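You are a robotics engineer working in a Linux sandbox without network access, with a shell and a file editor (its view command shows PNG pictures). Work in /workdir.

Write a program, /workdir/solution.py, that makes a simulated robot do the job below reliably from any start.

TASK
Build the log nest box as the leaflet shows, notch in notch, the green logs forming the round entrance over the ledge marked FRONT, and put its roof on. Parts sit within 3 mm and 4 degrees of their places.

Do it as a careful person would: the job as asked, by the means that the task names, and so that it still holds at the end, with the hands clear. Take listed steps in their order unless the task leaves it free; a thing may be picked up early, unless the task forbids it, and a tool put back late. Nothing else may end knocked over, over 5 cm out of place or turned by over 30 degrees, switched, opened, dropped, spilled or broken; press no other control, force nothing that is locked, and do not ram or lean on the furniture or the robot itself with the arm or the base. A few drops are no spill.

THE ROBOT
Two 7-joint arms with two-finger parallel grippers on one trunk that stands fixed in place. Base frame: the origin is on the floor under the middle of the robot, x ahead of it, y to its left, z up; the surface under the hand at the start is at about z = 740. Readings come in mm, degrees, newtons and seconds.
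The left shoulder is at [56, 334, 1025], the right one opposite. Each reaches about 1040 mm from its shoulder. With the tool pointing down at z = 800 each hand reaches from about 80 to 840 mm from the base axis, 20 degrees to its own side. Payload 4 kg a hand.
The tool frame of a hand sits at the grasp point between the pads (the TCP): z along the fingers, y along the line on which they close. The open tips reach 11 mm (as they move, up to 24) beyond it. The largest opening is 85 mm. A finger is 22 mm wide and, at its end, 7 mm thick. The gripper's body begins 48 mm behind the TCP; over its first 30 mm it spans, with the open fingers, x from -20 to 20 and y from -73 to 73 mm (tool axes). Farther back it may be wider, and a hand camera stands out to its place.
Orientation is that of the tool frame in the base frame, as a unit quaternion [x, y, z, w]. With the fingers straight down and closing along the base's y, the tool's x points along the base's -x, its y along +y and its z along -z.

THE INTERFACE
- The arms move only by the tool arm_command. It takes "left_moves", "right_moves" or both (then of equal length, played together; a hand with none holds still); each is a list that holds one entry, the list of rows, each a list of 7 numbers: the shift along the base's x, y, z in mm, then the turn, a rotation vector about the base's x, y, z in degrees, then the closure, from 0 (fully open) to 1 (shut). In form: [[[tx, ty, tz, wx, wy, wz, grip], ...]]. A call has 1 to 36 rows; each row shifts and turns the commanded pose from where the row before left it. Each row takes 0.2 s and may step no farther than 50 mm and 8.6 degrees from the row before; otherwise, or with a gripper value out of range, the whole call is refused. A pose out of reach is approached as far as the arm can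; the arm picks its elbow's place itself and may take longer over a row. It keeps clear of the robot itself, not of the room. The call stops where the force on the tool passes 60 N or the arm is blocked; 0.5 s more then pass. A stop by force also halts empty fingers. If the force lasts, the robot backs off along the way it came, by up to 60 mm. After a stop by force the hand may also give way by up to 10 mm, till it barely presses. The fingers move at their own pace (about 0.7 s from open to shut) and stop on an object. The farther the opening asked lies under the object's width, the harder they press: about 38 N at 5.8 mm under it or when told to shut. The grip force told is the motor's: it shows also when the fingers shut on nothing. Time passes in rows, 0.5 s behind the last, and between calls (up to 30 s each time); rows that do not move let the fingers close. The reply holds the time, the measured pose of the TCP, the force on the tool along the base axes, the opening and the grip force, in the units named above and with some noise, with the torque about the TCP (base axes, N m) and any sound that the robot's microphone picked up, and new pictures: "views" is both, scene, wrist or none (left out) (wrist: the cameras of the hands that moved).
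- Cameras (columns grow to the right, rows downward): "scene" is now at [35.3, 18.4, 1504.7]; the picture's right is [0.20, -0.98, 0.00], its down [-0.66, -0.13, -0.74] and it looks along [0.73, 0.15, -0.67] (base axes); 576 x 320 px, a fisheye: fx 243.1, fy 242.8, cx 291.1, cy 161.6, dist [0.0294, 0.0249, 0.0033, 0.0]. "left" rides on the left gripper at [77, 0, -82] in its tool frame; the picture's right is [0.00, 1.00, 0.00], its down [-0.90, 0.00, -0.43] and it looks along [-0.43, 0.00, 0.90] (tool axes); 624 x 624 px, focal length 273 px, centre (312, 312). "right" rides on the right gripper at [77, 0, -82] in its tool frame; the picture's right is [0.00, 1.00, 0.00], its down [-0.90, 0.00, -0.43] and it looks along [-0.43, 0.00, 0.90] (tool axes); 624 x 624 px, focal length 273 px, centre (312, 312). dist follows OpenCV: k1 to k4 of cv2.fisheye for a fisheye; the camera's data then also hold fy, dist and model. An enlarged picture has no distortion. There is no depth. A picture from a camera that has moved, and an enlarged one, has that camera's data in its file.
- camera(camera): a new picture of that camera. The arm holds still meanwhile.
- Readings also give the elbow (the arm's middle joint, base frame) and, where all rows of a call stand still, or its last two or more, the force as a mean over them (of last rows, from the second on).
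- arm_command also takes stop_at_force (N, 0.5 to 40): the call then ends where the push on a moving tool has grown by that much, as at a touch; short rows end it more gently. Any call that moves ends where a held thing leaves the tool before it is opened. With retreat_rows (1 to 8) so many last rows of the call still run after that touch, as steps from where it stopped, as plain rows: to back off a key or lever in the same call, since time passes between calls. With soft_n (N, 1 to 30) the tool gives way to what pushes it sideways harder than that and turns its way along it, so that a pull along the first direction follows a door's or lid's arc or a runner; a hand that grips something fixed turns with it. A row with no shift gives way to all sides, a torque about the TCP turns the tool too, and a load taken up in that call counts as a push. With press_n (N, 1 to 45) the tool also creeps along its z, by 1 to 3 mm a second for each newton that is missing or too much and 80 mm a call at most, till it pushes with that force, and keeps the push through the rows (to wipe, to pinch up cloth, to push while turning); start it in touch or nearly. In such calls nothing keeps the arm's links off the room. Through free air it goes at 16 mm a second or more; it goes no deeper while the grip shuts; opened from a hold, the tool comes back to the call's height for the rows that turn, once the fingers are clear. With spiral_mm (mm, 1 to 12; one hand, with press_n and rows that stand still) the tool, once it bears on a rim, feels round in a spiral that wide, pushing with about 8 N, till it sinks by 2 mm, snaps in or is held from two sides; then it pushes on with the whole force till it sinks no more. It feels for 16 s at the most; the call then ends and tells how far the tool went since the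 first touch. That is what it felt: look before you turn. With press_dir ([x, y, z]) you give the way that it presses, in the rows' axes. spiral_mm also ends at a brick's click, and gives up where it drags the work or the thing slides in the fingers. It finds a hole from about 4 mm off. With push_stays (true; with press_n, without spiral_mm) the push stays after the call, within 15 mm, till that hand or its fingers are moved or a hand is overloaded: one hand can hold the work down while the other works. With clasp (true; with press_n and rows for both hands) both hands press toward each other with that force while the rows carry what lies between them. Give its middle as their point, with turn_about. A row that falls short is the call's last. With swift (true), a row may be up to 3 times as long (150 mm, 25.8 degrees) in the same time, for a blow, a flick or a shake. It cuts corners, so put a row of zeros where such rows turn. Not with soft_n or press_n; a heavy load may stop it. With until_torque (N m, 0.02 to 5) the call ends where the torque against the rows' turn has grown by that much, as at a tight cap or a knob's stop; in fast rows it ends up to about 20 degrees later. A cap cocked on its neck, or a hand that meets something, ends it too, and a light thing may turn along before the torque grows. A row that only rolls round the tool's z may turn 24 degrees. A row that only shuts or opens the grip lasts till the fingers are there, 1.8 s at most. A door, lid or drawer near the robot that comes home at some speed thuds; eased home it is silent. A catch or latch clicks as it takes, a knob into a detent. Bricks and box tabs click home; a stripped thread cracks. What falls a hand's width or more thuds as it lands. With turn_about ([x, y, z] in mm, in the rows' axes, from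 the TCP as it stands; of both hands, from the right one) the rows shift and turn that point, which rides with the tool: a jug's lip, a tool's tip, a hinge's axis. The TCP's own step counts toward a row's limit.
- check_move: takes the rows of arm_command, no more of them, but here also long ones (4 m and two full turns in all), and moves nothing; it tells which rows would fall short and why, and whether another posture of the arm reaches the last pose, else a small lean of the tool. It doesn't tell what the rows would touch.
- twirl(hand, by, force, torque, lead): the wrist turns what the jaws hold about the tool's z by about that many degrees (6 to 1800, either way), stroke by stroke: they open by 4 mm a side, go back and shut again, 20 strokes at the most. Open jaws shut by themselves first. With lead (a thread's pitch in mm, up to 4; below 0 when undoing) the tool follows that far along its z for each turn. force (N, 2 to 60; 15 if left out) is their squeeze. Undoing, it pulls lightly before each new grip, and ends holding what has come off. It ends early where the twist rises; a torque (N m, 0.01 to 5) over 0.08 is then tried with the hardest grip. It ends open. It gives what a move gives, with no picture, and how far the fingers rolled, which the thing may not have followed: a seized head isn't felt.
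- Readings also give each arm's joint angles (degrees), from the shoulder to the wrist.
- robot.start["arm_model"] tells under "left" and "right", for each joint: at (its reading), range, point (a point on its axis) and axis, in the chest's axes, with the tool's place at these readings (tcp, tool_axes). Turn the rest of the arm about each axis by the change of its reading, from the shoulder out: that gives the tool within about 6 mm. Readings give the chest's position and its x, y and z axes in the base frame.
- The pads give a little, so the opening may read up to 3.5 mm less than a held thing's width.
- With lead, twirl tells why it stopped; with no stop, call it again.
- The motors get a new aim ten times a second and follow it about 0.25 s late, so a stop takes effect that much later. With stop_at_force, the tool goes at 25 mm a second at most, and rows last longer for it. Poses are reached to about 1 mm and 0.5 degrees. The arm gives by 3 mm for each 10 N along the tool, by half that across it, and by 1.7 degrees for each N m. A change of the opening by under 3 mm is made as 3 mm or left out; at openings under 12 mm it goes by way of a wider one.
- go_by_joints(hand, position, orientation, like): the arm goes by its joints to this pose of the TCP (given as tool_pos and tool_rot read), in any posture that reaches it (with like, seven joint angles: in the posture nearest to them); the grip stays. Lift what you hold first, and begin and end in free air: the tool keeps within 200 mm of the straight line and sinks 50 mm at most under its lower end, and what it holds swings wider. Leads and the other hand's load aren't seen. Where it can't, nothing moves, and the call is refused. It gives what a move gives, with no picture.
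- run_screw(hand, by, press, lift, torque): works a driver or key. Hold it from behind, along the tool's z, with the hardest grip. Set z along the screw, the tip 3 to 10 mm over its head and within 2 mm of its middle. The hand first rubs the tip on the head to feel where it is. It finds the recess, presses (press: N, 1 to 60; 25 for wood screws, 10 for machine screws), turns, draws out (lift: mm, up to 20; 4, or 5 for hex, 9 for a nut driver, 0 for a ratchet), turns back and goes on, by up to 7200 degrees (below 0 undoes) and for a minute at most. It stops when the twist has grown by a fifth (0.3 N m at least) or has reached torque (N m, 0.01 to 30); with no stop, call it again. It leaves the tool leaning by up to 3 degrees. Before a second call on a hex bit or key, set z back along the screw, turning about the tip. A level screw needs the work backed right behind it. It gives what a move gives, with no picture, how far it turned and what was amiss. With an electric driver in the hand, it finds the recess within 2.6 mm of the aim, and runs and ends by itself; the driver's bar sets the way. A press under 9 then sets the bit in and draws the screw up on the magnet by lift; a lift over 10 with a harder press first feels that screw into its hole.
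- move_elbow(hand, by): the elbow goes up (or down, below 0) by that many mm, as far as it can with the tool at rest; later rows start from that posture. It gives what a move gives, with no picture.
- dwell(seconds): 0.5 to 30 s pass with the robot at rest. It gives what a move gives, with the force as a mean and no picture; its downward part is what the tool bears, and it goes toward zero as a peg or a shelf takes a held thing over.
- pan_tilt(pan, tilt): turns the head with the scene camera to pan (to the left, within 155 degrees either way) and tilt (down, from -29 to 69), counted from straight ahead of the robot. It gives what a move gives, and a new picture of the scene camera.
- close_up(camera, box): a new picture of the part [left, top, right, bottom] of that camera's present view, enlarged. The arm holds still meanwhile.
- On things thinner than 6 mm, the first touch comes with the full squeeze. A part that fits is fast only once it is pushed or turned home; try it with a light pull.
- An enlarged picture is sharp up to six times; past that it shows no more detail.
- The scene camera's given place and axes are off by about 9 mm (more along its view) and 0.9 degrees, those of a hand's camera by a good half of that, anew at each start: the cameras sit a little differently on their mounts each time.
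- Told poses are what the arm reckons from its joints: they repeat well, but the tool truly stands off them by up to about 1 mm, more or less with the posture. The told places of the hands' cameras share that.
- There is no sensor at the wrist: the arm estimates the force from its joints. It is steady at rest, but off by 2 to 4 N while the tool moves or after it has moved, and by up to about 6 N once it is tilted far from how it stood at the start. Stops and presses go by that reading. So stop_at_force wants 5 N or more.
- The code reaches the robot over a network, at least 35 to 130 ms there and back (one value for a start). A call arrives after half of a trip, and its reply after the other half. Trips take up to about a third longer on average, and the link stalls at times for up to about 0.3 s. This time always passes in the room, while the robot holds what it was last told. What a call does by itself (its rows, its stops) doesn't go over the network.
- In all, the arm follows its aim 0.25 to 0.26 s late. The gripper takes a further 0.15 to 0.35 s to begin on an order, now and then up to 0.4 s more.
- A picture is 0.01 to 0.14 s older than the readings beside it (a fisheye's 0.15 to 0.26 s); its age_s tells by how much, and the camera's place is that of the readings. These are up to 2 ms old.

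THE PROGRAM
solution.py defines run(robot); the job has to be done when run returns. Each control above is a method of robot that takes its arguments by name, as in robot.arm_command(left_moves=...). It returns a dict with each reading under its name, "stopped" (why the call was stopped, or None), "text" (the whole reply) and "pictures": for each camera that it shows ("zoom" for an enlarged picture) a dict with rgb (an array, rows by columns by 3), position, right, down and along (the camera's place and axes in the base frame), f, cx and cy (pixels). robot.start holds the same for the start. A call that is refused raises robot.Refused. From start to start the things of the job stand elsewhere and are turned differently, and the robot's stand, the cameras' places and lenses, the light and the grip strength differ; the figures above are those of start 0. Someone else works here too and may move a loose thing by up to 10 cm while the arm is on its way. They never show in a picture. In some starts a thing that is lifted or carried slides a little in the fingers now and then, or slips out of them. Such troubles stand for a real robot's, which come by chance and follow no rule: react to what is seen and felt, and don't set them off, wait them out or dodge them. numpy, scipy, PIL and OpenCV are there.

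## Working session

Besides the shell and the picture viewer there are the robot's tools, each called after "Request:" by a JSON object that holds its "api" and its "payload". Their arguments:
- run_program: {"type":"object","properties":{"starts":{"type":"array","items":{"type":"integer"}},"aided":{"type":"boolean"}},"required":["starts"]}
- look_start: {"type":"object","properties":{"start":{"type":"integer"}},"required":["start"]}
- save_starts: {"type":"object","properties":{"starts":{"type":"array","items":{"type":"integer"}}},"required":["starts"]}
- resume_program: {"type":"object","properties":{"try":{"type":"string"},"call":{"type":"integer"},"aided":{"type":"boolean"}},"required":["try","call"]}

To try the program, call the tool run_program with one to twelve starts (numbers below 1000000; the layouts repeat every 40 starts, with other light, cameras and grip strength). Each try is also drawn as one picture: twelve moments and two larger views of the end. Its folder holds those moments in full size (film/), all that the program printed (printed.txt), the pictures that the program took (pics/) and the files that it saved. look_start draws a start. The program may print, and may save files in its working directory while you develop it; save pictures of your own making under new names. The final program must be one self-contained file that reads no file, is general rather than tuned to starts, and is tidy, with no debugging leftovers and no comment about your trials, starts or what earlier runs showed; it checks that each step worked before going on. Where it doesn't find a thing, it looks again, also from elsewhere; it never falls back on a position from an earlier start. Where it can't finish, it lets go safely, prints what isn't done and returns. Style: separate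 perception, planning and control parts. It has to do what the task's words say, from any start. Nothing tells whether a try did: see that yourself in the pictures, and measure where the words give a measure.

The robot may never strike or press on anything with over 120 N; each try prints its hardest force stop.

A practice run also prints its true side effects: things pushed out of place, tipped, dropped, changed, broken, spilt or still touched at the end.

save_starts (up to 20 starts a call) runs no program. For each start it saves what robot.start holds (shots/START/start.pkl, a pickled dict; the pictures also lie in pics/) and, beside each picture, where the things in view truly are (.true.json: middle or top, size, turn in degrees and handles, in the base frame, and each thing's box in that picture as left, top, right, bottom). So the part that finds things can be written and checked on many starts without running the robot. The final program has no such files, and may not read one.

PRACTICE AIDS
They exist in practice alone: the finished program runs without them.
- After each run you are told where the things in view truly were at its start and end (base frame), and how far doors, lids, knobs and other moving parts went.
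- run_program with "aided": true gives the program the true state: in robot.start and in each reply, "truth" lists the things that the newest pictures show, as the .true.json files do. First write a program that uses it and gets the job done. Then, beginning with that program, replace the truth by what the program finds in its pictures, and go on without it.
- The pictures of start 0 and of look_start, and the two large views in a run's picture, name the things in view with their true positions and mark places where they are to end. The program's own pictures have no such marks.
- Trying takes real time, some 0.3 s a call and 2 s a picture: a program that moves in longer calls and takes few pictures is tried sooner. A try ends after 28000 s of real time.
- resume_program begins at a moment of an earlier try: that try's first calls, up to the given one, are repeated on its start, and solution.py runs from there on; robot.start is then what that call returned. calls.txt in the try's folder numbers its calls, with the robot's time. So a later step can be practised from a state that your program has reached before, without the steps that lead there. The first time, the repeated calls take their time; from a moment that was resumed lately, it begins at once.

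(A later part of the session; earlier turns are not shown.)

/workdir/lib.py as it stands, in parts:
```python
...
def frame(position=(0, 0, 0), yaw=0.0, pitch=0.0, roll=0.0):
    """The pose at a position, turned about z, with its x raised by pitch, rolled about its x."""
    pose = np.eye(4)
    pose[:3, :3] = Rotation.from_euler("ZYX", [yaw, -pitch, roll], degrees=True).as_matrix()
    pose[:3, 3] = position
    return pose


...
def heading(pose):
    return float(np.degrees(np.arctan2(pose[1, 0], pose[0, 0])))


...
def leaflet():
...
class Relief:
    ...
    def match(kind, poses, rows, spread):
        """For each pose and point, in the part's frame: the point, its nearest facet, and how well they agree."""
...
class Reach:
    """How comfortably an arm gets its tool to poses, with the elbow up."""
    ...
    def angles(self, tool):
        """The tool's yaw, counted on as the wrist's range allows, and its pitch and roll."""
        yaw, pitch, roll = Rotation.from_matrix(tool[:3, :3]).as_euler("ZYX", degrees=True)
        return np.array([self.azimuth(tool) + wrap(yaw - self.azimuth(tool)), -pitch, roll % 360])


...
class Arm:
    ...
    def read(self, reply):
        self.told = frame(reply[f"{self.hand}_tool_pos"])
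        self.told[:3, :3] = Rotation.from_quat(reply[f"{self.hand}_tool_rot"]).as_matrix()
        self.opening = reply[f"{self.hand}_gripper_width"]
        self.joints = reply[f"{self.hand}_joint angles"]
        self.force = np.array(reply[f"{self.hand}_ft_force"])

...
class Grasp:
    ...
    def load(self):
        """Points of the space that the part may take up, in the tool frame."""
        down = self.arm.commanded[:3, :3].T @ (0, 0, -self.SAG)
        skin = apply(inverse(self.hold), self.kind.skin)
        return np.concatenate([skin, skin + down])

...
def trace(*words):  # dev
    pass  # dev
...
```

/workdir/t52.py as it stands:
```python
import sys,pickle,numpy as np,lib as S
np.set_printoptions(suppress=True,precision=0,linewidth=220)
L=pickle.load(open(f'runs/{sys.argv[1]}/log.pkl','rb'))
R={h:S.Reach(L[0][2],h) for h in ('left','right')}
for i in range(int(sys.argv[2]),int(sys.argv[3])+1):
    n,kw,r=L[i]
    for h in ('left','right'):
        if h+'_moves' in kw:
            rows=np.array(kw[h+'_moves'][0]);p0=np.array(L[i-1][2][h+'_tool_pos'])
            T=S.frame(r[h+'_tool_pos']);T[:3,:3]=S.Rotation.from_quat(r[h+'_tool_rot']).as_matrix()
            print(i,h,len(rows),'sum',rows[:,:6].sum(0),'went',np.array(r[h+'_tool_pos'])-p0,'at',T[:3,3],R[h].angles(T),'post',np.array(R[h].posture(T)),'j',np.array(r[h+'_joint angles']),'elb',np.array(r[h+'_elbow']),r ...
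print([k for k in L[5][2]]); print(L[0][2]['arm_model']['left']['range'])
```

```bash
cd /workdir; cat > t54.py <<'E'
import sys,glob,pickle,numpy as np,lib as S
np.set_printoptions(suppress=True,precision=0,linewidth=220)
rows={h:[] for h in ('left','right')}
st=[(int(d.split('/')[1]),pickle.load(open(d,'rb'))) for d in glob.glob('shots/*/start.pkl')]
for n,s in sorted(st,key=lambda p:p[0]):
    for h in rows:
        T=S.frame(s[h+'_tool_pos']);T[:3,:3]=S.Rotation.from_quat(s[h+'_tool_rot']).as_matrix()
        R=S.Reach(s,h)
        rows[h].append([n,*T[:3,3],*R.angles(T),*s[h+'_joint angles'],*s['chest position'],s[h+'_gripper_width'],R.roll_sign])
for h in rows:
    A=np.array(rows[h]);print(h);print(A.min(0));print(np.median(A,0));print(A.max(0))
    print(A[(A[:,8]<8)|(abs(A[:,11])>60)|(A[:,12]<30)|(abs(A[:,7])>60)])
E
python3 t54.py
```

```text
left
[   0.  304.   72.  982. -180.   -0.  180.  -48.  -46.  -72.   64.  -33.   71. -147.   -0.   -0. 1025.   85.   -1.]
[ 130.  496.  187. 1030. -180.    0.  180.   -7.   27.  -38.   82.   17.   80.  144.    0.    0. 1025.   85.   -1.]
[ 179.  539.  678. 1090.  180.    0.  180.  141.   43.   84.   98.   46.   97.  156.    0.    0. 1025.   85.   -1.]
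[[  13.  306.  577. 1083.  180.    0.  180.  -44.    5.    1.   94.   -0.   81. -134.   -0.   -0. 1025.   85.   -1.]
 [ 120.  481.  254. 1056. -180.   -0.  180.  141.  -46.   84.   87.   46.   97.  127.   -0.    0. 1025.   85.   -1.]
 [ 122.  305.  578. 1089.  180.   -0.  180.  -45.    5.    1.   93.   -0.   82. -134.   -0.   -0. 1025.   85.   -1.]
 [ 163.  327.  553. 1085.  180.   -0.  180.  -28.    5.   13.   94.   -1.   81. -138.    0.    0. 1025.   85.   -1.]
 [ 169.  329.  551. 1087.  180.   -0.  180.  -31.    5.   10.   94.   -1.   81. -139.   -0.    0. 1025.   85.   -1.]
 [ 173.  304.  576. 1090.  180.   -0.  180.  -41.    5.    5.   94.   -0.   82. -134.   -0.    0. 1025.   85.   -1.]
 [ 174.  335.  543. 1057.  180.   -0.  180.  -28.    6.   12.   98.   -1.   76. -141.   -0.   -0. 1025.   85.   -1.]]
right
[   0.  418. -415.  983. -180.   -0.  180.  -48.  -42.  -88.   74.  -38.   73. -155.   -0.   -0. 1025.   85.    1.]
[ 130.  488. -210. 1042.  180.    0.  180.  -14.   31.  -50.   84.   23.   81.  141.    0.    0. 1025.   85.    1.]
[ 179.  576.  -88. 1087.  180.    0.  180.  123.   42.   78.   95.   41.   94.  149.    0.    0. 1025.   85.    1.]
[[   7.  435. -326. 1061.  180.   -0.  180.  123.  -42.   78.   95.   41.   94.  134.    0.   -0. 1025.   85.    1.]]
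```

```bash
cd /workdir; awk '$1>=315 && $1<=460' runs/021_start94/trace.txt | sed -E 's/ +/ /g' | cut -c1-170; cat > t55.py <<'E'
import sys,pickle,numpy as np
L=pickle.load(open(f'runs/{sys.argv[1]}/log.pkl','rb'))
for i in map(int,sys.argv[2:]):
    t=L[i][2].get('truth') or []
    t=t['things'] if isinstance(t,dict) else t
    print(i,[(x['name'][:5],x['centre'],x['yaw'],x['tilt']) for x in t if x['centre'][2]>765 or 'floor' in x['name']])
E
python3 t55.py 021_start80 12 23 33 55 65 73 111; python3 t55.py 021_start94 325 335 345 356 375
```

```text
315 found wall [588. 248. 756.] [-0. -0.] 9 r0.76 missing []
315 step 9, left wall log wall left [588.1 247.6 756. ] [ 9.1 10. 180. ] [-2.4 -0. 16.5] 36.0 
316 look 0.81 [ 0.3 -0.4 -0.1]
317 look 0.74 [-0.6 -0.2 -0. ]
319 grip 20.1 [ 0. 0.6 -0.4 0.3 -0.1 -0. ] [ 1.1 -0.5 -1.4]
319 look 0.71 [0.1 0.8 0.2]
321 slide [0. 0. 0.] 0.76
322 set True [ 0.9 -0.1 6.6 -0.1 -0.1 -0.2] [-2.9 0.9 1.1]
323 slide [ 0.2 0. -2.8] 0.67
323 borne [ 2. 0. 3.2 -0.3 2.2 0. ] [-2.6 0.4 13.6]
325 set False [ 0.8 -0.5 3.2 0.1 0.1 -0. ] [-0.3 0.8 6.4]
326 slide [ 0.2 0. -5. ] 0.59
326 borne [ 2.1 -0.7 2.3 0. 1.7 -0. ] [-0.8 0.8 13.2]
328 check [2. 0.5 2.1 3.2 1.9 0. ] 0.76
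328 step 9, right wall log wall right [ 693.2 -539.4 756. ] [-30. 10. 180.] [-2.4 0. 16.5] 36.0 
330 look 0.78 [-0.8 -0.7 0.3]
331 look 0.78 [ 0.2 -0.3 -0. ]
333 grip 20.1 [-0.4 0.4 -0.3 -0.3 0. -0.2] [-0.2 -0.2 2.3]
333 look 0.69 [-0. 0.1 0.1]
335 slide [ 0. -5. 0.2] 0.62
336 set True [ 1.1 -0.9 6.4 -0.1 -0. 0.3] [ 0.2 -0.3 2.8]
337 slide [ 0. -4.2 -2.2] 0.63
337 borne [ 1.5 -0.8 3.9 0.1 2.5 0.1] [ 0.5 -1. 12.8]
339 set False [ 0.8 -0.7 3.9 0.3 0.2 -0.3] [ 2.8 -0.7 8. ]
340 slide [ 0. -3.8 -4.5] 0.56
340 borne [ 1.4 -0.5 3.2 0.3 2. -0.2] [ 0.2 -2.1 14.5]
342 set True [ 0.4 0.4 6.2 0.1 -0.1 -0.2] [-0.9 -1.3 1.9]
343 slide [ 0. -3.8 -4.5] 0.53
343 borne [ 0.8 0.5 5.7 0.3 -0.6 -0.2] [-1.6 -2.2 13.8]
345 set True [ 1.1 -0.1 8.4 0.3 -0.6 0.2] [-0.1 -2.2 1.7]
346 slide [ 0. -3.8 -4.5] 0.55
346 borne [ 1. 0.6 7.4 0.4 -1.2 0.3] [-2.4 -3.8 12.9]
348 set True [ 0.2 -0. 8.6 0.1 -0.1 -0.2] [ 1. -1.8 1.7]
349 slide [ 0. -3.8 -4.5] 0.55
349 borne [ 1.2 0.5 8.2 0.1 -0.6 -0.2] [ 0.4 -2.6 13.4]
351 set True [ 0.8 -0.3 8.9 -0.1 -0.2 0.2] [ 0.8 -1.4 1.8]
352 slide [ 0. -3.8 -4.5] 0.54
352 borne [ 1. 0.6 7.6 0.1 -0.8 0.2] [-2.2 -3.4 14. ]
354 set True [ 0.8 0.1 9.2 0.1 0.1 -0.2] [ 2.6 -1.7 1.5]
355 slide [ 0. -3.8 -4.5] 0.56
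355 borne [ 1.1 0.3 8.7 0.3 -0.2 -0.3] [ 1.8 -2.2 13.4]
356 PUT BACK
357 slide [ 0. -3.8 -4.5] 0.6
358 set False [ 0.4 0.1 0.2 -0.2 -0.3 0. ] [-1. -0.5 3.9]
375 check [-0.3 -1.3 2.5 5.9 -0. 1. ] 0.4
375 found missing ['down', 'wall']
375 strays wall [667. 59. 890.] [ 1. -3.] -180 r1167.79; down [608. 1. 873.] [-16. 0.] -90 r653.73
375 relay wall left [667.1 59. 889.6] [ 0.2 6.8 179. ] [ 2.4 0. 16.5] 36.0 [694.2 240.6 756. ]
377 look 0.77 [ 0.7 -0.7 0. ]
378 look 0.78 [-0. -0.2 0. ]
380 grip 20.1 [ 0.2 0.2 0.6 -0.1 -0.1 0.3] [-0.6 -0.2 -2.4]
382 slide [0. 0. 0.] 0.81
383 set False [ 0.1 0.3 -1.5 -0.2 -0.1 -0.2] [-0.1 0.6 0.1]
400 found wall [694. 241. 756.] [ 0. -0.] 0 r0.82 missing []
400 relay down left [607.8 0.6 872.9] [-84.1 18.9 162.7] [-28.8 0. 17.3] 36.0 [ 513.6 -209.1 756. ]
401 look 0.6 [-1.8 0.4 -0.3]
402 look 0.7 [-0.8 0.2 0.1]
404 grip 20.1 [ 0.2 0.1 -0.2 -0. -0.3 -0.1] [ 0.2 -0.5 -0.5]
406 slide [0. 0. 0.] 0.71
407 set False [ 0.3 0.4 -1.6 -0.2 -0.1 -0.1] [-0.9 -0.2 -0.8]
425 found down [ 513. -209. 756.] [0. 0.] -60 r0.76 missing []
425 step 8, front green log down left [ 513. -209.4 756. ] [-60.1 10. 180. ] [21.6 0. 16.5] 36.0 
427 look 0.7 [0.8 1.1 0.2]
428 look 0.66 [-0.3 -0.2 0.1]
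430 grip 20.1 [ 0.2 0.1 -0.7 0.1 0. 0.1] [-0.1 -1.8 -0.4]
430 look 0.63 [-0. 1.4 -0.1]
432 slide [0. 0. 0.] 0.71
433 set False [-0.1 0.5 0.5 -0.1 -0.1 -0.2] [ 1.1 -1. 2. ]
435 check [0.2 0.4 0.3 2. 0.6 0.1] 0.63
435 step 9, left wall log wall left [694.1 240.6 756. ] [ 0.2 10. 180. ] [-2.4 0. 16.5] 36.0 
436 look 0.76 [ 0.1 -0.2 -0. ]
437 look 0.75 [ 0. -0.2 -0.1]
439 grip 20.1 [-0.3 0. -0.2 -0. 0.3 0.3] [ 0.4 -1. -1.5]
439 look 0.74 [-0.2 1.2 0.1]
441 slide [0. 0. 0.] 0.8
442 set False [ 0.1 0.8 0.8 0.1 -0.2 -0. ] [1.7 0.2 2. ]
444 check [ 0. 0.1 -0.6 2.4 -0.4 0.2] 0.8
444 step 9, right wall log wall right [ 692.2 -539.9 756. ] [-29.6 10. 180. ] [-2.4 0. 16.5] 36.0 
446 look 0.81 [-0.1 0.2 0.1]
447 look 0.74 [ 0.2 -0.2 -0.1]
449 grip 20.1 [-0.5 -0. 0.2 0.2 0. -0. ] [ 1.9 -0.4 0.5]
449 look 0.7 [-0. 0.5 0. ]
451 slide [0. 0. 0.] 0.76
452 set False [ 0.8 -0.2 0.6 0.1 0. 0.1] [ 1.6 -1.4 3.3]
454 check [ 1. -0.6 0.5 -1.8 -0.4 0.1] 0.79
454 step 10, back gable gable right [ 599.7 -550.1 756. ] [-42.2 20. 180. ] [-18.8 -0. 36.3] 36.0 
455 look 0.78 [ 0.7 -0.9 -0. ]
456 look 0.86 [ 0.1 -0.1 -0. ]
458 grip 20.1 [-0.6 0.1 0.3 0. 0.2 0. ] [ 0.8 -2.6 2. ]
458 look 0.72 [-0.2 0.4 0.1]
460 slide [0. 0. 0.] 0.73
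12 []
23 []
33 [('wall ', [723.0, 99.0, 772.0], -90.0, 0)]
55 [('wall ', [608.0, 100.0, 772.0], 90.0, 0), ('wall ', [724.0, 100.0, 772.0], -90.0, 0)]
65 [('wall ', [608.0, 100.0, 772.0], 90.0, 0), ('wall ', [724.0, 100.0, 772.0], -90.0, 0), ('wall ', [666.0, 158.0, 789.0], 0.0, 0)]
73 [('wall ', [608.0, 100.0, 772.0], 90.0, 0), ('wall ', [643.0, 89.0, 804.0], 0.0, 0), ('wall ', [724.0, 100.0, 772.0], -90.0, 0), ('wall ', [666.0, 158.0, 789.0], 0.0, 0)]
111 [('wall ', [608.0, 100.0, 772.0], 90.0, 0), ('wall ', [724.0, 100.0, 772.0], -90.0, 0), ('wall ', [666.0, 158.0, 789.0], 0.0, 0)]
325 [('wall ', [722.0, 0.0, 772.0], 90.0, 0), ('wall ', [665.0, -58.0, 789.0], 0.0, 0), ('wall ', [723.0, 0.0, 838.0], 90.0, 0), ('wall ', [723.0, 0.0, 870.0], 90.0, 0), ('wall ', [666.0, 58.0, 890.0], 0.0, 3), ('wall ', [665.0, 57.0, 854.0], 0.0, 0), ('wall ', [606.0, 0.0, 772.0], -90.0, 0), ('entra', [607.0, -1.0, 838.0], 90.0, 0), ('wall ', [665.0, 58.0, 789.0], 0.0, 0), ('wall ', [607.0, 0.0, 805.0], -90.0, 0), ('wall ', [666.0, 58.0, 821.0], 0.0, 0), ('entra', [607.0, 0.0, 873.0], -89.0, 157), ('wall ', [665.0, -58.0, 854.0], 0.0, 0), ('wall ', [724.0, 0.0, 805.0], -90.0, 0), ('wall ', [666.0, -58.0, 821.0], 0.0, 0)]
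335 [('wall ', [723.0, 0.0, 772.0], 90.0, 0), ('wall ', [665.0, -58.0, 789.0], 0.0, 0), ('wall ', [723.0, -1.0, 838.0], 90.0, 0), ('wall ', [724.0, 0.0, 871.0], 90.0, 1), ('wall ', [667.0, 58.0, 890.0], 0.0, 3), ('wall ', [665.0, 57.0, 854.0], 0.0, 0), ('wall ', [665.0, -58.0, 923.0], 0.0, 0), ('wall ', [607.0, 0.0, 772.0], -90.0, 0), ('entra', [607.0, -1.0, 838.0], 90.0, 0), ('wall ', [665.0, 58.0, 789.0], 0.0, 0), ('wall ', [608.0, 0.0, 805.0], -90.0, 0), ('wall ', [666.0, 58.0, 821.0], 0.0, 0), ('entra', [608.0, 0.0, 873.0], -90.0, 160), ('wall ', [665.0, -59.0, 854.0], 0.0, 0), ('wall ', [724.0, 0.0, 805.0], -90.0, 0), ('wall ', [666.0, -58.0, 821.0], 0.0, 0)]
345 [('wall ', [723.0, 0.0, 772.0], 90.0, 0), ('wall ', [665.0, -58.0, 789.0], 0.0, 0), ('wall ', [722.0, -1.0, 838.0], 90.0, 0), ('wall ', [723.0, -1.0, 870.0], 90.0, 0), ('wall ', [666.0, 57.0, 890.0], 0.0, 3), ('wall ', [664.0, 57.0, 854.0], 0.0, 0), ('wall ', [668.0, -58.0, 894.0], 0.0, 0), ('wall ', [607.0, 0.0, 772.0], -90.0, 0), ('entra', [606.0, 0.0, 838.0], 90.0, 0), ('wall ', [665.0, 58.0, 789.0], 0.0, 0), ('wall ', [607.0, 0.0, 805.0], -90.0, 0), ('wall ', [665.0, 58.0, 821.0], 0.0, 0), ('entra', [607.0, -1.0, 873.0], -90.0, 161), ('wall ', [664.0, -59.0, 854.0], 0.0, 0), ('wall ', [723.0, 0.0, 805.0], -90.0, 0), ('wall ', [664.0, -58.0, 821.0], 0.0, 0)]
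356 [('wall ', [723.0, 0.0, 772.0], 90.0, 0), ('wall ', [665.0, -58.0, 789.0], 0.0, 0), ('wall ', [723.0, 0.0, 838.0], 90.0, 0), ('wall ', [724.0, 1.0, 870.0], 90.0, 0), ('wall ', [667.0, 59.0, 890.0], 0.0, 3), ('wall ', [665.0, 58.0, 854.0], 0.0, 0), ('wall ', [661.0, -59.0, 905.0], 0.0, 0), ('wall ', [607.0, 0.0, 772.0], -90.0, 0), ('entra', [607.0, 0.0, 838.0], 90.0, 0), ('wall ', [666.0, 58.0, 789.0], 0.0, 0), ('wall ', [608.0, 0.0, 805.0], -90.0, 0), ('wall ', [666.0, 58.0, 821.0], 0.0, 0), ('entra', [608.0, 0.0, 873.0], -90.0, 163), ('wall ', [666.0, -58.0, 854.0], 0.0, 0), ('wall ', [723.0, 0.0, 805.0], -90.0, 0), ('wall ', [665.0, -58.0, 821.0], 0.0, 0)]
375 [('wall ', [723.0, 0.0, 772.0], 90.0, 0), ('wall ', [665.0, -58.0, 789.0], 0.0, 0), ('wall ', [723.0, 0.0, 838.0], 90.0, 0), ('wall ', [724.0, 1.0, 870.0], 90.0, 0), ('wall ', [667.0, 59.0, 890.0], 0.0, 3), ('wall ', [665.0, 58.0, 854.0], 0.0, 0), ('wall ', [607.0, 0.0, 772.0], -90.0, 0), ('entra', [607.0, 0.0, 838.0], 90.0, 0), ('wall ', [666.0, 58.0, 789.0], 0.0, 0), ('wall ', [608.0, 0.0, 805.0], -90.0, 0), ('wall ', [666.0, 58.0, 821.0], 0.0, 0), ('entra', [608.0, 0.0, 873.0], -90.0, 163), ('wall ', [666.0, -58.0, 854.0], 0.0, 0), ('wall ', [723.0, 0.0, 805.0], -90.0, 0), ('wall ', [665.0, -58.0, 821.0], 0.0, 0)]
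```

```bash
cd /workdir; python3 t52.py 016_start42 312 323 | cut -c1-220 | head -12;  python3 t52.py 016_start44 249 251 | cut -c1-220| head -3;  python3 t52.py 016_start58 42 44 | cut -c1-220| head -3; awk '$1>=112 && $1<=135' runs/021_start85/trace.txt | sed -E 's/ +/ /g' | cut -c1-170
```

```text
312 right 19 sum [  63. -217.  110.    0.   -0.   90.] went [  62. -216.  110.] at [770.  13. 926.] [ 94.  52. 175.] post [22. 68. 86.] j [  -2.   86. -100.   27.   51.   75.   70.] elb [ 478. -360. 1063.] None
313 right 12 sum [  0.  -0. -43.   0.   0.   0.] went [  1.  -1. -39.] at [770.  12. 887.] [ 94.  53. 175.] post [26. 63. 87.] j [  -4.   89. -100.   30.   50.   72.   72.] elb [ 479. -370. 1036.] None
314 right 8 sum [0. 0. 0. 0. 0. 0.] went [ 0.  0. -0.] at [771.  12. 887.] [ 95.  53. 174.] post [28. 62. 87.] j [  -4.   90. -100.   30.   50.   71.   72.] elb [ 479. -372. 1035.] None
315 right 4 sum [ 0.  0. 20. -0.  0. -0.] went [-0. -0.  6.] at [770.  12. 892.] [ 94.  52. 175.] post [25. 64. 86.] j [ -3.  88. -98.  29.  49.  72.  71.] elb [ 479. -367. 1045.] None
316 right 5 sum [ -2.   1. -10.  -2.   0.  -0.] went [-1. -0. -5.] at [770.  12. 888.] [ 94.  51. 175.] post [26. 64. 86.] j [ -3.  88. -98.  29.  49.  72.  71.] elb [ 479. -367. 1044.] None
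317 right 8 sum [0. 0. 0. 0. 0. 0.] went [ 0.  0. -0.] at [770.  12. 887.] [ 94.  52. 175.] post [26. 64. 86.] j [ -3.  88. -98.  30.  49.  72.  72.] elb [ 479. -367. 1043.] None
318 right 4 sum [ 0.  0. 20.  0.  0.  0.] went [-1.  0.  6.] at [769.  13. 893.] [ 94.  51. 175.] post [25. 65. 85.] j [ -3.  87. -96.  29.  48.  72.  71.] elb [ 479. -363. 1052.] None
319 right 6 sum [  3.   1. -11.  -1.  -0.  -0.] went [ 4.  1. -7.] at [772.  14. 886.] [ 93.  49. 175.] post [24. 65. 85.] j [ -2.  87. -95.  28.  49.  72.  70.] elb [ 479. -357. 1053.] None
320 right 8 sum [0. 0. 0. 0. 0. 0.] went [ 1.  0. -2.] at [773.  14. 884.] [ 94.  50. 175.] post [25. 64. 85.] j [ -2.  87. -95.  29.  48.  71.  71.] elb [ 479. -361. 1050.] None
321 right 1 sum [0. 0. 0. 0. 0. 0.] went [-0. -0.  0.] at [773.  14. 885.] [ 94.  50. 175.] post [25. 64. 85.] j [ -3.  87. -95.  29.  48.  71.  71.] elb [ 479. -362. 1051.] None
322 right 6 sum [ 0.  0. 50.  0.  0.  0.] went [ 0. -0. 35.] at [773.  14. 920.] [ 93.  49. 175.] post [19. 69. 84.] j [ -1.  84. -94.  25.  47.  75.  70.] elb [ 477. -349. 1076.] None
323 right 22 sum [-323. -434.  110.  -29.   33.  -91.] went [-323. -434.  110.] at [ 450. -420. 1030.] [  0.  -0. 180.] post [224.  73.  13.] j [-61.  33. -77.  92.  32.  82. -19.] elb [ 159. -528. 1382.] None
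249 left 3 sum [ 0. 28.  0. -0.  0. -0.] went [-1. 29. -0.] at [456. -37. 917.] [ 40.  45. 180.] post [168.  70. 106.] j [101.  70.  84.  82. -28.  68. -71.] elb [  -4.  -63. 1160.] None
250 left 4 sum [-27. -28.   0.   0.   0.  -0.] went [-4. -5.  1.] at [452. -43. 918.] [ 40.  45. 180.] post [164.  71. 107.] j [101.  70.  82.  81. -26.  68. -73.] elb [  -5.  -61. 1166.] None
251 left 16 sum [129.  56.  -1. -40.  15.  60.] went [128.  56.  -0.] at [580.  13. 918.] [100.  -0. 180.] post [ 94.  74. 131.] j [  57.   60.   71.   61.  -55.   90. -101.] elb [ 266.   26. 1231.] None
42 left 3 sum [-0. 28.  0. -0.  0.  0.] went [ 0. 20.  0.] at [473.  61. 910.] [ 40.  45. 180.] post [247.  53.  99.] j [101.  66.  83. 100. -28.  52. -61.] elb [  -2.  -52. 1189.] None
43 left 3 sum [-28. -19.   0.   0.  -0.   0.] went [ 0. -0.  0.] at [473.  61. 910.] [ 40.  45. 180.] post [247.  53.  99.] j [101.  66.  83. 100. -28.  52. -61.] elb [  -2.  -53. 1189.] None
44 left 15 sum [126.  20.   0. -27.  10.  60.] went [126.  20.   0.] at [600.  80. 910.] [100.  15. 180.] post [ 64.  88. 130.] j [  53.   66.   75.   50.  -48.   98. -102.] elb [ 302.   28. 1190.] None
113 look 0.86 [ 0. -0.7 -0. ]
114 look 0.55 [-0.4 0.4 -0. ]
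116 grip 20.0 [ 0.3 0.3 -0.2 -0.1 -0. -0.1] [0.3 1.1 2.3]
116 look 0.42 [-0.6 0.1 0.2]
117 NO GRIP
134 found up [ 602. -185. 756.] [0. 0.] -14 r0.75 missing []
134 step 6, front green log up left [ 602. -185.3 756. ] [-14.1 20. 180. ] [19.2 -0. 17.3] 36.0 
```

```bash
cd /workdir; awk '$1>=255 && $1<=300' runs/021_start94/trace.txt | sed -E 's/ +/ /g' | cut -c1-170; cat > t56.py <<'E'
import sys,glob,pickle,numpy as np
for d in sorted(glob.glob(f'runs/{sys.argv[1]}*')):
    L=pickle.load(open(d+'/log.pkl','rb'));last=None
    for i,e in enumerate(L):
        t=e[2].get('truth') or []
        t=t['things'] if isinstance(t,dict) else t
        o=[(x['name'][:5],x['centre'],x['tilt']) for x in t if x['centre'][2]>765 and min(x['tilt'],180-x['tilt'])>=2 and 'leaf' not in x['name']]
        if o and o!=last: print(d[5:],i,o)
        if t: last=o
E
python3 t56.py 021_start94 | head -30; for s in 83 85 87 89 90 92; do python3 t56.py 021_start$s | head -12; done
```

```text
255 look 0.81 [-0.4 0.2 -0.1]
256 look 0.68 [ 0.1 -0.2 0. ]
258 grip 20.1 [-0.4 -0. -0.5 -0.1 0.3 0.1] [-0.2 -0.6 -0.6]
258 look 0.74 [-0.2 1.8 0. ]
260 slide [0. 0. 0.] 0.8
261 set False [ 1. 0.5 0.4 -0. -0.2 0.2] [ 0.8 -1.1 2.4]
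263 check [ 0.8 0.3 -1. -0.8 -0.3 0.4] 0.75
263 step 7, right wall log wall left [769.9 442.9 756. ] [ 12.7 20. 180. ] [-4.8 0. 17.3] 36.0 
264 look 0.77 [ 0.2 0.3 -0.1]
265 look 0.6 [-0.3 -0.2 0.1]
267 grip 20.1 [-0.5 0.2 -0.6 -0.1 -0.1 -0.1] [-1.8 -0.3 -0.3]
267 look 0.68 [-0.4 0.9 0.3]
269 slide [0. 0. 0.] 0.78
270 set False [ 0.1 -0.2 0.3 0. -0.1 0.1] [ 0.6 -1. 1.5]
272 check [ 0.5 -0.5 -0.5 -0.3 -0.3 0.2] 0.71
272 step 8, back wall log wall right [517.4 321.5 756. ] [ 2.9 38. 180. ] [-8.6 0. 16.7] 31.0 
274 look 0.59 [ 0.7 -0. 0.2]
275 look 0.63 [-0.2 0. -0.1]
277 grip 20.1 [ 0.2 -0.7 0.1 0.3 -0. -0. ] [ 2.3 -1.6 2.4]
277 look 0.72 [ 0.4 1.7 -0.7]
279 slide [0. 0. 0.] 0.74
280 set False [-0.5 0.2 0.4 -0. 0. 0.1] [0.8 0.8 4.7]
282 check [-1. -1. 0.5 -1.7 0.3 -0.2] 0.75
282 step 8, front green log down left [ 527.8 -203. 756. ] [ -2.1 10. 180. ] [21.6 0. 16.5] 36.0 
284 look 0.77 [0.6 1.5 0.1]
285 look 0.66 [-0.3 -0.4 -0.1]
287 grip 20.1 [ 0.3 0.3 -0.5 0.1 0.2 -0.2] [-0.9 -0.8 -0.9]
287 look 0.67 [-0.4 1.5 -0. ]
289 slide [0.2 0.2 0.2] 0.63
290 set True [ 1.1 0.7 7. 0.1 0.3 -0. ] [-1.9 -2.2 0.8]
291 slide [ 0.8 -0.2 -0.5] 0.58
291 borne [ 1.8 1. 1.8 0.5 0.8 -0.1] [-2.3 -2.2 13.1]
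293 check [-0.7 -0. 0.7 -1.1 0.6 -0.3] 0.45
293 step 9, left wall log wall left [537.6 363.5 756. ] [ 1.9 -0. 180. ] [-14. 0. 15.] 36.0 
294 look 0.81 [-0.5 0.5 0.1]
295 look 0.72 [-0.3 -0.6 0.1]
297 grip 20.1 [-0.6 -0.4 -0.1 0.1 -0.1 0.1] [-0.1 -0.8 0.4]
297 look 0.69 [-0.1 1.9 -0.5]
299 STOPPED stopped in row 7 (left hand): the held thing left the tool; the commanded pose is now the measured one
299 DROPPED at [593.8 191.4 887.5]
021_start94 59 [('wall ', [723.0, 120.0, 796.0], 90)]
021_start94 60 [('wall ', [694.0, 180.0, 829.0], 45)]
021_start94 63 [('wall ', [694.0, 179.0, 829.0], 45)]
021_start94 64 [('wall ', [694.0, 179.0, 828.0], 45)]
021_start94 146 [('wall ', [677.0, 179.0, 796.0], 90)]
021_start94 147 [('wall ', [596.0, 223.0, 828.0], 135)]
021_start94 148 [('wall ', [596.0, 224.0, 828.0], 135)]
021_start94 149 [('wall ', [596.0, 223.0, 828.0], 135)]
021_start94 150 [('wall ', [596.0, 223.0, 827.0], 135)]
021_start94 185 [('wall ', [511.0, 134.0, 796.0], 91)]
021_start94 186 [('wall ', [596.0, 224.0, 829.0], 46)]
021_start94 187 [('wall ', [595.0, 224.0, 828.0], 46)]
021_start94 189 [('wall ', [595.0, 223.0, 828.0], 46)]
021_start94 291 [('entra', [606.0, 0.0, 874.0], 176)]
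021_start94 292 [('entra', [609.0, 0.0, 874.0], 156)]
021_start94 323 [('wall ', [667.0, 58.0, 890.0], 3), ('entra', [609.0, 0.0, 874.0], 153)]
021_start94 324 [('wall ', [665.0, 58.0, 899.0], 3), ('entra', [607.0, -1.0, 874.0], 155)]
021_start94 325 [('wall ', [666.0, 58.0, 890.0], 3), ('entra', [607.0, 0.0, 873.0], 157)]
021_start94 326 [('wall ', [667.0, 58.0, 889.0], 2), ('entra', [608.0, 0.0, 873.0], 159)]
021_start94 327 [('wall ', [667.0, 58.0, 890.0], 3), ('entra', [608.0, 0.0, 873.0], 160)]
021_start94 336 [('wall ', [667.0, 58.0, 890.0], 3), ('entra', [608.0, 0.0, 874.0], 157)]
021_start94 337 [('wall ', [667.0, 58.0, 890.0], 3), ('wall ', [666.0, -59.0, 890.0], 3), ('entra', [607.0, 0.0, 874.0], 154)]
021_start94 338 [('wall ', [666.0, 58.0, 890.0], 3), ('wall ', [665.0, -58.0, 901.0], 3), ('entra', [607.0, -1.0, 873.0], 159)]
021_start94 339 [('wall ', [666.0, 59.0, 890.0], 3), ('wall ', [665.0, -57.0, 890.0], 2), ('entra', [607.0, 1.0, 873.0], 160)]
021_start94 340 [('wall ', [667.0, 59.0, 890.0], 3), ('wall ', [666.0, -57.0, 889.0], 2), ('entra', [607.0, 1.0, 873.0], 160)]
021_start94 341 [('wall ', [666.0, 59.0, 890.0], 3), ('wall ', [664.0, -57.0, 900.0], 3), ('entra', [606.0, 1.0, 873.0], 160)]
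021_start94 342 [('wall ', [666.0, 58.0, 890.0], 3), ('entra', [606.0, 0.0, 873.0], 163)]
021_start94 343 [('wall ', [666.0, 58.0, 890.0], 3), ('entra', [607.0, 0.0, 873.0], 162)]
021_start94 344 [('wall ', [666.0, 57.0, 890.0], 3), ('entra', [606.0, -1.0, 873.0], 161)]
021_start94 345 [('wall ', [666.0, 57.0, 890.0], 3), ('entra', [607.0, -1.0, 873.0], 161)]
021_start83 29 [('wall ', [774.0, -2.0, 815.0], 3)]
021_start83 30 [('wall ', [773.0, -1.0, 773.0], 3)]
021_start83 66 [('wall ', [771.0, 1.0, 848.0], 3)]
021_start83 67 [('wall ', [772.0, 1.0, 806.0], 3)]
021_start83 104 [('wall ', [772.0, -2.0, 879.0], 3)]
021_start83 105 [('wall ', [774.0, -2.0, 838.0], 3)]
021_start83 142 [('wall ', [773.0, -2.0, 912.0], 3)]
021_start83 143 [('wall ', [773.0, -1.0, 871.0], 3)]
021_start85 29 [('wall ', [771.0, -50.0, 813.0], 3)]
021_start85 30 [('wall ', [772.0, -51.0, 773.0], 3)]
021_start85 67 [('wall ', [770.0, -50.0, 846.0], 3)]
021_start85 68 [('wall ', [771.0, -50.0, 806.0], 3)]
021_start85 108 [('wall ', [770.0, -49.0, 879.0], 3)]
021_start85 109 [('wall ', [771.0, -50.0, 838.0], 3)]
021_start85 170 [('wall ', [770.0, -51.0, 912.0], 3)]
021_start85 171 [('wall ', [771.0, -50.0, 878.0], 3)]
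021_start85 172 [('wall ', [772.0, -50.0, 875.0], 5)]
021_start85 173 [('wall ', [770.0, -50.0, 884.0], 4)]
021_start85 174 [('wall ', [771.0, -50.0, 875.0], 4)]
021_start85 175 [('wall ', [771.0, -50.0, 875.0], 5)]
021_start87 29 [('wall ', [773.0, -99.0, 815.0], 3)]
021_start87 30 [('wall ', [774.0, -99.0, 778.0], 3)]
021_start87 31 [('wall ', [774.0, -99.0, 773.0], 3)]
021_start87 71 [('wall ', [774.0, -98.0, 847.0], 3)]
021_start87 72 [('wall ', [774.0, -99.0, 806.0], 3)]
021_start87 109 [('wall ', [774.0, -98.0, 879.0], 3)]
021_start87 110 [('wall ', [774.0, -99.0, 838.0], 3)]
021_start87 147 [('wall ', [774.0, -98.0, 912.0], 3)]
021_start87 148 [('wall ', [774.0, -98.0, 878.0], 3)]
021_start87 149 [('wall ', [775.0, -99.0, 877.0], 3), ('wall ', [716.0, -43.0, 854.0], 3)]
021_start87 150 [('wall ', [774.0, -99.0, 886.0], 3)]
021_start87 151 [('wall ', [772.0, -98.0, 871.0], 3)]
021_start92 168 [('wall ', [722.0, 0.0, 875.0], 4)]
021_start92 170 [('wall ', [723.0, 0.0, 875.0], 6)]
021_start92 178 [('entra', [606.0, 0.0, 875.0], 176)]
```

```bash
cd /workdir
cat > t57.py <<'E'
"""placement errors from aided runs"""
import sys,re,glob,pickle,numpy as np,lib as S
np.set_printoptions(suppress=True,precision=1,linewidth=220,floatmode='fixed',sign=' ')
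slots={s.name:s for s in S.leaflet()}
def arr(t): return np.array(t.split(),float)
def tool(r,h):
    T=S.frame(r[h+'_tool_pos']);T[:3,:3]=S.Rotation.from_quat(r[h+'_tool_rot']).as_matrix();return T
def placements(d):
    L=pickle.load(open(d+'/log.pkl','rb'));st=pickle.load(open(d+'/states.pkl','rb'))[-1]
    base=st['bases']['left'];true=S.frame((round((base[0,3]-15)/50)*50+15,round(base[1,3]/50)*50,740));cur=None
    for l in open(d+'/trace.txt'):
        m=re.match(r'(\d+) (step .*?) (wall|up|down|gable|roof) (left|right) \[',l)
        if m: cur=dict(slot=slots[m[2]],hand=m[4],kind=m[3],run=d,L=L,st=st,true=true,looks=[])
        elif re.match(r'\d+ (relay|TURN|PUSH)',l): cur=None
        m=re.match(r'(\d+) +look \S+ \[(.*?)\]',l)
        if m and cur: cur['looks'].append(arr(m[2]))
        m=re.match(r'(\d+) +set (\w+) \[(.*?)\]',l)
        if m and cur:
            c=int(m[1]);h=cur['hand'];goal=true@cur['slot'].pose;dev=arr(m[3]);R=goal[:3,:3]
            hov=max(i for i in range(c) if L[i][2]['pictures'])
            moved=R.T@(tool(L[hov][2],h)[:3,3]-tool(L[c][2],h)[:3,3])
            t=L[hov][2].get('truth') or [];t=t['things'] if isinstance(t,dict) else t
            T=tool(L[hov][2],h)
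            t=min(t,key=lambda x:np.linalg.norm(np.array(x['centre'])-T[:3,3]),default=None)
            if t and np.linalg.norm(np.array(t['centre'])-T[:3,3])<80 and abs(dev[:2]).max()<5:
                e=R.T@(np.array(t['centre'])-goal[:3,3])-(dev[:3]+moved)
                yield dict(cur,call=c,hover=hov,touched=m[2]=='True',dev=dev,hoverdev=dev[:3]+moved,err=e,R=R,yaw=S.heading(T),tool=T)
            cur=None
if __name__=='__main__':
    A=[]
    for d in sorted(glob.glob(f'runs/{sys.argv[1]}*')):
        print(d)
        for p in placements(d):
            A.append(p);print(' ',p['slot'].name[5:20].ljust(15),p['hand'][0],f"{p['yaw']:4.0f}",'T' if p['touched'] else ' ','hover',(p['R']@p['hoverdev'])[:2],'set',(p['R']@p['dev'][:3])[:2],'bias',(p['R']@p['err'])[:2])
    for k in ('hoverdev','dev','err'): 
        v=np.array([p[k][:2] for p in A]);print(k,v.mean(0).round(2).tolist(),v.std(0).round(2).tolist())
E
python3 t57.py 021 > o.txt; head -62 o.txt; tail -3 o.txt; grep -c " T " o.txt; grep " T " o.txt
```

```text
runs/021_start80
  2, back wall lo l  -90   hover [-0.2  1.6] set [-0.2  0.5] bias [ 0.2 -1.6]
  2, front wall l r   90 T hover [ 0.2 -0.7] set [ 0.1  0.2] bias [ 0.8  2.7]
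  3, left wall lo l   -0   hover [ 0.3 -0.3] set [ 0.6  0.3] bias [ 0.7 -0.7]
runs/021_start83
  2, back wall lo r   92   hover [ 0.3 -1.2] set [ 0.2  0.6] bias [ 0.7 -0.8]
  2, front wall l l  -90   hover [-1.7  0.0] set [-0.8  0.0] bias [ 0.7 -0.0]
  3, left wall lo l   -0   hover [-0.6 -0.2] set [ 0.6  0.6] bias [ 0.6 -0.8]
  3, right wall l l    0   hover [ 0.1 -0.2] set [-0.2  0.0] bias [-0.1 -0.8]
  4, back wall lo l  -93   hover [-1.9  0.9] set [-0.6  0.3] bias [-0.1  0.1]
  4, front wall l l  -90   hover [-0.5 -1.8] set [-0.5 -0.4] bias [-0.5  1.8]
  5, left wall lo l   -0 T hover [-1.0  0.1] set [-0.5  0.4] bias [ 0.0 -1.1]
  5, right wall l l   -0   hover [-0.5  0.2] set [ 0.8  0.6] bias [ 0.5 -0.2]
  6, back wall lo r   93   hover [-0.3  0.1] set [ 0.6 -0.1] bias [-0.7 -2.1]
  6, front green  r   90   hover [-0.7  0.3] set [-0.1  0.1] bias [ 0.7 -1.3]
  7, left wall lo l   -0   hover [-0.6 -0.1] set [ 0.4  0.2] bias [ 0.6 -0.9]
  7, right wall l l   -0   hover [-0.9 -0.3] set [ 0.4 -0.1] bias [ 0.9 -0.7]
  8, back wall lo r   94   hover [-0.7 -1.1] set [ 0.1  0.6] bias [ 0.7 -0.9]
  8, front green  r   90   hover [ 0.4  1.0] set [ 0.1  0.2] bias [ 0.6 -1.0]
  9, left wall lo l    0   hover [-0.3 -0.7] set [ 0.3 -0.4] bias [ 0.3 -0.3]
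  9, right wall l r    0   hover [ 0.1  0.5] set [ 0.7 -0.3] bias [ 0.9 -0.5]
runs/021_start85
  2, back wall lo r   92   hover [-0.5 -0.2] set [ 0.7 -0.7] bias [-1.5  0.2]
  2, front wall l l  -90   hover [ 0.5  1.3] set [ 0.1  0.5] bias [ 0.5 -1.3]
  3, left wall lo l   -0   hover [ 0.2 -1.1] set [ 0.3 -0.1] bias [-0.2 -0.9]
  3, right wall l r    0   hover [-0.4 -0.7] set [ 0.4  0.7] bias [ 0.4  0.7]
  4, back wall lo r   92   hover [-0.8 -0.5] set [-0.3 -0.6] bias [-2.2  0.5]
  4, front wall l l  -90   hover [ 0.4  1.5] set [ 0.1  0.9] bias [-0.4 -2.5]
  5, left wall lo l   -0   hover [-0.4 -0.3] set [ 0.8 -0.1] bias [ 0.4 -0.7]
  5, right wall l r   -0   hover [ 0.3 -0.4] set [ 0.2 -0.4] bias [ 0.7  0.4]
  6, back wall lo r   93   hover [-1.5  0.2] set [-0.0 -0.4] bias [-1.5  0.8]
  6, front green  l  -90 T hover [ 0.0  3.2] set [-0.1  1.1] bias [-0.0 -2.2]
  7, left wall lo l   -0   hover [-0.7 -0.5] set [ 0.8  0.2] bias [ 0.7 -0.5]
  7, right wall l l   -0   hover [ 0.1 -0.2] set [ 0.3 -0.7] bias [-0.1 -0.8]
  8, back wall lo r   92   hover [-0.6  0.5] set [ 0.7  0.4] bias [-2.4 -1.5]
  8, front green  r   90   hover [-0.2 -0.3] set [ 0.3 -0.5] bias [-1.8  1.3]
  9, left wall lo r   -0   hover [ 0.5 -0.3] set [ 0.0  0.4] bias [-0.5  0.3]
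  9, right wall l r    0   hover [ 0.2 -0.4] set [ 0.4  0.0] bias [-0.2  0.4]
runs/021_start87
  2, back wall lo r   92 T hover [-0.4 -0.2] set [ 0.7 -1.0] bias [ 0.4  1.2]
  2, front wall l l  -90   hover [-1.6 -2.2] set [-0.7 -0.7] bias [ 0.6  2.2]
  3, left wall lo l   -0 T hover [-0.7  0.4] set [ 0.7 -0.4] bias [ 0.7 -1.4]
  3, right wall l r    0   hover [ 0.1 -0.7] set [ 0.0 -0.2] bias [-0.1 -0.3]
  4, back wall lo r   92   hover [-0.2  0.4] set [ 0.2 -0.3] bias [ 1.2  1.6]
  4, front wall l l  -90   hover [-0.4 -0.8] set [ 0.1 -0.2] bias [-0.6  0.8]
  5, left wall lo l    0   hover [ 0.3  0.0] set [ 0.7 -0.2] bias [-0.3 -1.0]
  5, right wall l r   -0   hover [ 0.3 -0.5] set [-0.1  0.3] bias [ 0.7 -0.5]
  6, back wall lo r   92   hover [-0.2  0.1] set [ 0.2  0.1] bias [ 1.2  1.9]
  6, front green  l  -90   hover [-0.0  0.8] set [-0.3  0.2] bias [-1.0  0.2]
  7, left wall lo l   -0   hover [-0.1  0.0] set [ 0.4  0.2] bias [ 0.1 -1.0]
  7, right wall l r    0   hover [ 0.6  0.1] set [-0.3  0.1] bias [ 0.4 -0.1]
  8, back wall lo r   93 T hover [-0.0  0.4] set [ 0.6 -0.2] bias [ 1.0  1.6]
  8, front green  r   90 T hover [-0.2  0.5] set [ 0.3  0.1] bias [ 1.2  1.5]
  9, left wall lo l    0   hover [ 0.3 -0.4] set [ 1.2 -0.3] bias [-0.3 -0.6]
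  9, right wall l r    0   hover [-0.1  0.4] set [ 0.5 -0.2] bias [ 0.1 -0.4]
runs/021_start89
  2, back wall lo r   90   hover [ 0.2 -1.0] set [ 0.4 -0.5] bias [-0.2 -1.0]
  2, front wall l l  -90   hover [-1.9  1.1] set [-0.3  0.5] bias [ 0.9 -0.1]
  3, left wall lo l   -0   hover [-0.2 -0.4] set [ 0.9  0.7] bias [ 0.2 -0.6]
  3, right wall l r    0   hover [-0.9  0.2] set [-0.2 -0.2] bias [-0.1 -0.2]
  4, back wall lo l  -91   hover [-0.2  0.9] set [ 0.0  0.4] bias [ 0.2 -0.9]
  4, front wall l l  -90   hover [ 0.7  0.6] set [ 0.1  0.1] bias [-0.7  0.4]
hoverdev [0.04, 0.13] [0.79, 0.64]
dev [0.17, 0.01] [0.48, 0.42]
err [-0.03, -0.11] [0.95, 1.0]
13
  2, front wall l r   90 T hover [ 0.2 -0.7] set [ 0.1  0.2] bias [ 0.8  2.7]
  5, left wall lo l   -0 T hover [-1.0  0.1] set [-0.5  0.4] bias [ 0.0 -1.1]
  6, front green  l  -90 T hover [ 0.0  3.2] set [-0.1  1.1] bias [-0.0 -2.2]
  2, back wall lo r   92 T hover [-0.4 -0.2] set [ 0.7 -1.0] bias [ 0.4  1.2]
  3, left wall lo l   -0 T hover [-0.7  0.4] set [ 0.7 -0.4] bias [ 0.7 -1.4]
  8, back wall lo r   93 T hover [-0.0  0.4] set [ 0.6 -0.2] bias [ 1.0  1.6]
  8, front green  r   90 T hover [-0.2  0.5] set [ 0.3  0.1] bias [ 1.2  1.5]
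  7, right wall l r   -0 T hover [ 0.1 -0.6] set [-0.2  0.1] bias [-0.1  0.6]
  2, front wall l l  -90 T hover [ 0.5 -1.4] set [ 0.2 -0.6] bias [-1.5  2.4]
  5, left wall lo l   -0 T hover [ 0.1 -0.6] set [ 0.7  0.6] bias [ 0.9 -0.4]
  8, front green  l  -90 T hover [-0.7  3.0] set [-0.7  1.1] bias [-0.3 -1.0]
  9, left wall lo l   -0 T hover [-0.2 -0.3] set [ 0.9 -0.1] bias [-0.8 -0.7]
  9, right wall l r   -0 T hover [ 0.3  0.4] set [ 1.1 -0.9] bias [-0.3 -0.4]
```

```bash
cd /workdir; python3 - <<'E'
t=open('t57.py').read()
t=t.replace("t=L[hov][2].get('truth')","t=L[c][2].get('truth')").replace("T=tool(L[hov][2],h)\n","T=tool(L[c][2],h)\n").replace("-(dev[:3]+moved)\n","-dev[:3]\n")
t=t.replace("key=lambda x:np.linalg.norm(np.array(x['centre'])-T[:3,3])","key=lambda x:np.linalg.norm(np.array(x['centre'])-goal[:3,3])").replace("np.array(t['centre'])-T[:3,3])<80","np.array(t['centre'])-goal[:3,3])<25")
open('t57.py','w').write(t)
E
python3 t57.py 021 > o.txt; cut -c1-26,44-100 o.txt | head -125 | paste - - | column -t -s$'\t' ; tail -3 o.txt
```

```text
hoverdev [0.04, 0.13] [0.79, 0.64]
dev [0.17, 0.01] [0.48, 0.42]
err [0.01, -0.16] [0.89, 0.96]bash: column: command not found
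```

```bash
cd /workdir; cat > t58.py <<'E'
from t57 import *
import collections
for d in sorted(glob.glob(f'runs/{sys.argv[1]}*')):
    G=collections.defaultdict(list);P=list(placements(d))
    for p in P: G[p['hand'][0],int(round(p['yaw']/90))].append(p)
    st=P[0]['st'];print(d,{h[0]:(b[:2,3]-P[0]['true'][:2,3]) for h,b in st['bases'].items()},{h[0]:np.array(np.median(o)) for h,o in st['off'].items() if o})
    for k in sorted(G):
        print('   ',k,'mean',np.mean([(p['R']@p['err'])[:2] for p in G[k]],0),' '.join(('T' if p['touched'] else '')+str((p['R']@p['err'])[:2]) for p in G[k]))
E
python3 t58.py 021
```

```text
runs/021_start80 {'l': array([ 0.4, -0.2]), 'r': array([-1.0,  0.2])} {'l': array(-0.1), 'r': array(-2.1)}
    ('l', -1) mean [ 0.2 -1.5] [ 0.2 -1.5]
    ('l', 0) mean [ 0.4 -0.3] [ 0.4 -0.3]
    ('r', 1) mean [ 0.9  2.8] T[ 0.9  2.8]
runs/021_start83 {'l': array([ 1.0,  1.1]), 'r': array([ 1.0, -0.5])} {'l': array(-1.2), 'r': array( 0.4)}
    ('l', -1) mean [ 0.3  1.0] [ 0.8  1.0] [-0.4  0.7] [ 0.5  1.4]
    ('l', 0) mean [ 0.5 -0.9] [ 0.4 -1.6] [ 0.2 -1.0] T[ 0.5 -0.4] [ 0.2 -0.6] [ 0.6 -1.2] [ 0.6 -0.9] [ 0.7 -0.6]
    ('r', 0) mean [ 1.3 -0.7] [ 1.3 -0.7]
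    ('r', 1) mean [ 0.4 -1.3] [-0.2 -1.6] [ 0.4 -1.9] [ 1.1 -1.1] [-0.1 -1.6] [ 0.9 -0.2]
runs/021_start85 {'l': array([ 0.7, -0.8]), 'r': array([-0.7, -0.2])} {'l': array(-0.2), 'r': array( 0.5)}
    ('l', -1) mean [ 0.3 -1.8] [-0.1 -1.5] [ 0.9 -1.9] T[ 0.1 -2.1]
    ('l', 0) mean [ 0.2 -0.8] [ 0.7 -0.9] [ 0.2 -0.9] [ 0.2 -1.2] [-0.3 -0.3]
    ('r', 0) mean [ 0.2  0.6] [ 0.6  0.3] [ 0.8  0.4] [-1.0  0.6] [ 0.6  1.0]
    ('r', 1) mean [-1.9  0.4] [-1.7 -0.3] [-1.7  0.6] [-2.0  0.4] [-2.7 -0.4] [-1.3  1.5]
runs/021_start87 {'l': array([ 0.5, -0.4]), 'r': array([-0.4,  1.2])} {'l': array(-1.0), 'r': array(-1.7)}
    ('l', -1) mean [-0.4  0.6] [ 0.7  1.7] [-1.1  0.2] [-0.7 -0.2]
    ('l', 0) mean [ 0.0 -1.3] T[ 0.3 -1.6] [ 0.3 -0.8] [-0.4 -1.2] [-0.2 -1.7]
    ('r', 0) mean [ 0.2 -0.5] [ 0.0  0.2] [ 0.1 -0.3] [ 0.3 -1.1] [ 0.5 -0.8]
    ('r', 1) mean [ 0.8  1.5] T[ 0.3  2.0] [ 0.8  1.3] [ 0.8  0.9] T[ 0.4  2.2] T[ 1.7  0.9]
runs/021_start89 {'l': array([ 0.7, -0.1]), 'r': array([ 0.2, -1.4])} {'l': array(-1.0), 'r': array( 0.8)}
    ('l', -1) mean [-0.0  0.1] [ 0.3  0.5] [-0.0 -0.4] [-0.1 -0.1] [ 0.4 -0.3] [ 0.4 -0.4] [-1.1  1.3]
    ('l', 0) mean [ 0.1 -1.0] [ 0.1 -0.7] [ 0.8 -1.3] [-0.3 -0.5] [ 0.1 -1.3] [-0.4 -1.0] [ 0.5 -0.9] [-0.3 -1.2]
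    ('r', 0) mean [ 0.2  0.2] [ 0.2  0.2]
    ('r', 1) mean [-0.2 -0.8] [-0.4 -0.5] [-0.1 -1.0]
runs/021_start90 {'l': array([-0.0,  0.3]), 'r': array([-0.1,  0.2])} {'l': array(-1.2), 'r': array( 0.6)}
    ('l', -1) mean [-0.1  0.6] [-1.2  1.2] [ 0.6  0.9] [-0.6  1.0] [ 0.9 -0.5]
    ('l', 0) mean [ 0.3 -0.7] [ 0.1 -0.3] [ 0.3 -0.8] [ 0.8 -0.7] [ 0.0 -0.5] [ 0.3 -0.7] [ 0.2 -1.0]
    ('r', 0) mean [ 0.2  0.4] [ 0.2  0.2] [ 0.2  0.6]
    ('r', 1) mean [-0.4 -0.4] [-0.3 -0.4] [-0.6 -0.5] [-0.5 -0.4] [-0.2 -0.4]
runs/021_start92 {'l': array([-0.4, -1.5]), 'r': array([ 0.2, -1.4])} {'l': array( 0.1), 'r': array( 1.3)}
    ('l', -1) mean [-0.0 -0.2] [-0.0 -0.2]
    ('l', 0) mean [-0.7 -0.7] [-0.4 -0.9] [-1.3 -1.1] [-0.4 -1.1] [-1.7 -0.8] [-0.3 -0.2] [ 0.1 -0.6] [-0.6 -0.5]
    ('r', 0) mean [ 0.2 -0.1] T[ 0.2 -0.1]
    ('r', 1) mean [-1.6 -0.6] [-1.7 -1.4] [-1.5 -0.4] [-1.4 -0.5] [-1.8 -0.6] [-1.7  0.1] [-1.5 -0.8] [-1.4 -0.5]
runs/021_start94 {'l': array([-1.1,  0.7]), 'r': array([ 1.2,  0.5])} {'l': array(-1.5), 'r': array(-0.4)}
    ('l', -1) mean [-1.3 -0.1] T[-2.2  1.6] [-0.3 -1.9] [-2.1 -0.4] T[-0.3 -1.1] [-1.5  1.1]
    ('l', 0) mean [ 0.3 -0.7] [ 0.4 -0.5] T[ 0.3 -0.6] [ 0.0 -0.5] [ 0.9 -0.8] T[ 0.1 -0.9] [-0.1 -0.8]
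    ('r', 0) mean [-0.0  0.1] [ 0.1 -0.6] [-0.2  0.7] T[-0.1 -0.1] [ 0.2  0.2]
    ('r', 1) mean [ 1.3 -1.1] [ 1.5 -0.8] [ 1.6 -1.0] [ 0.8 -1.2] [ 1.2 -1.5]
```

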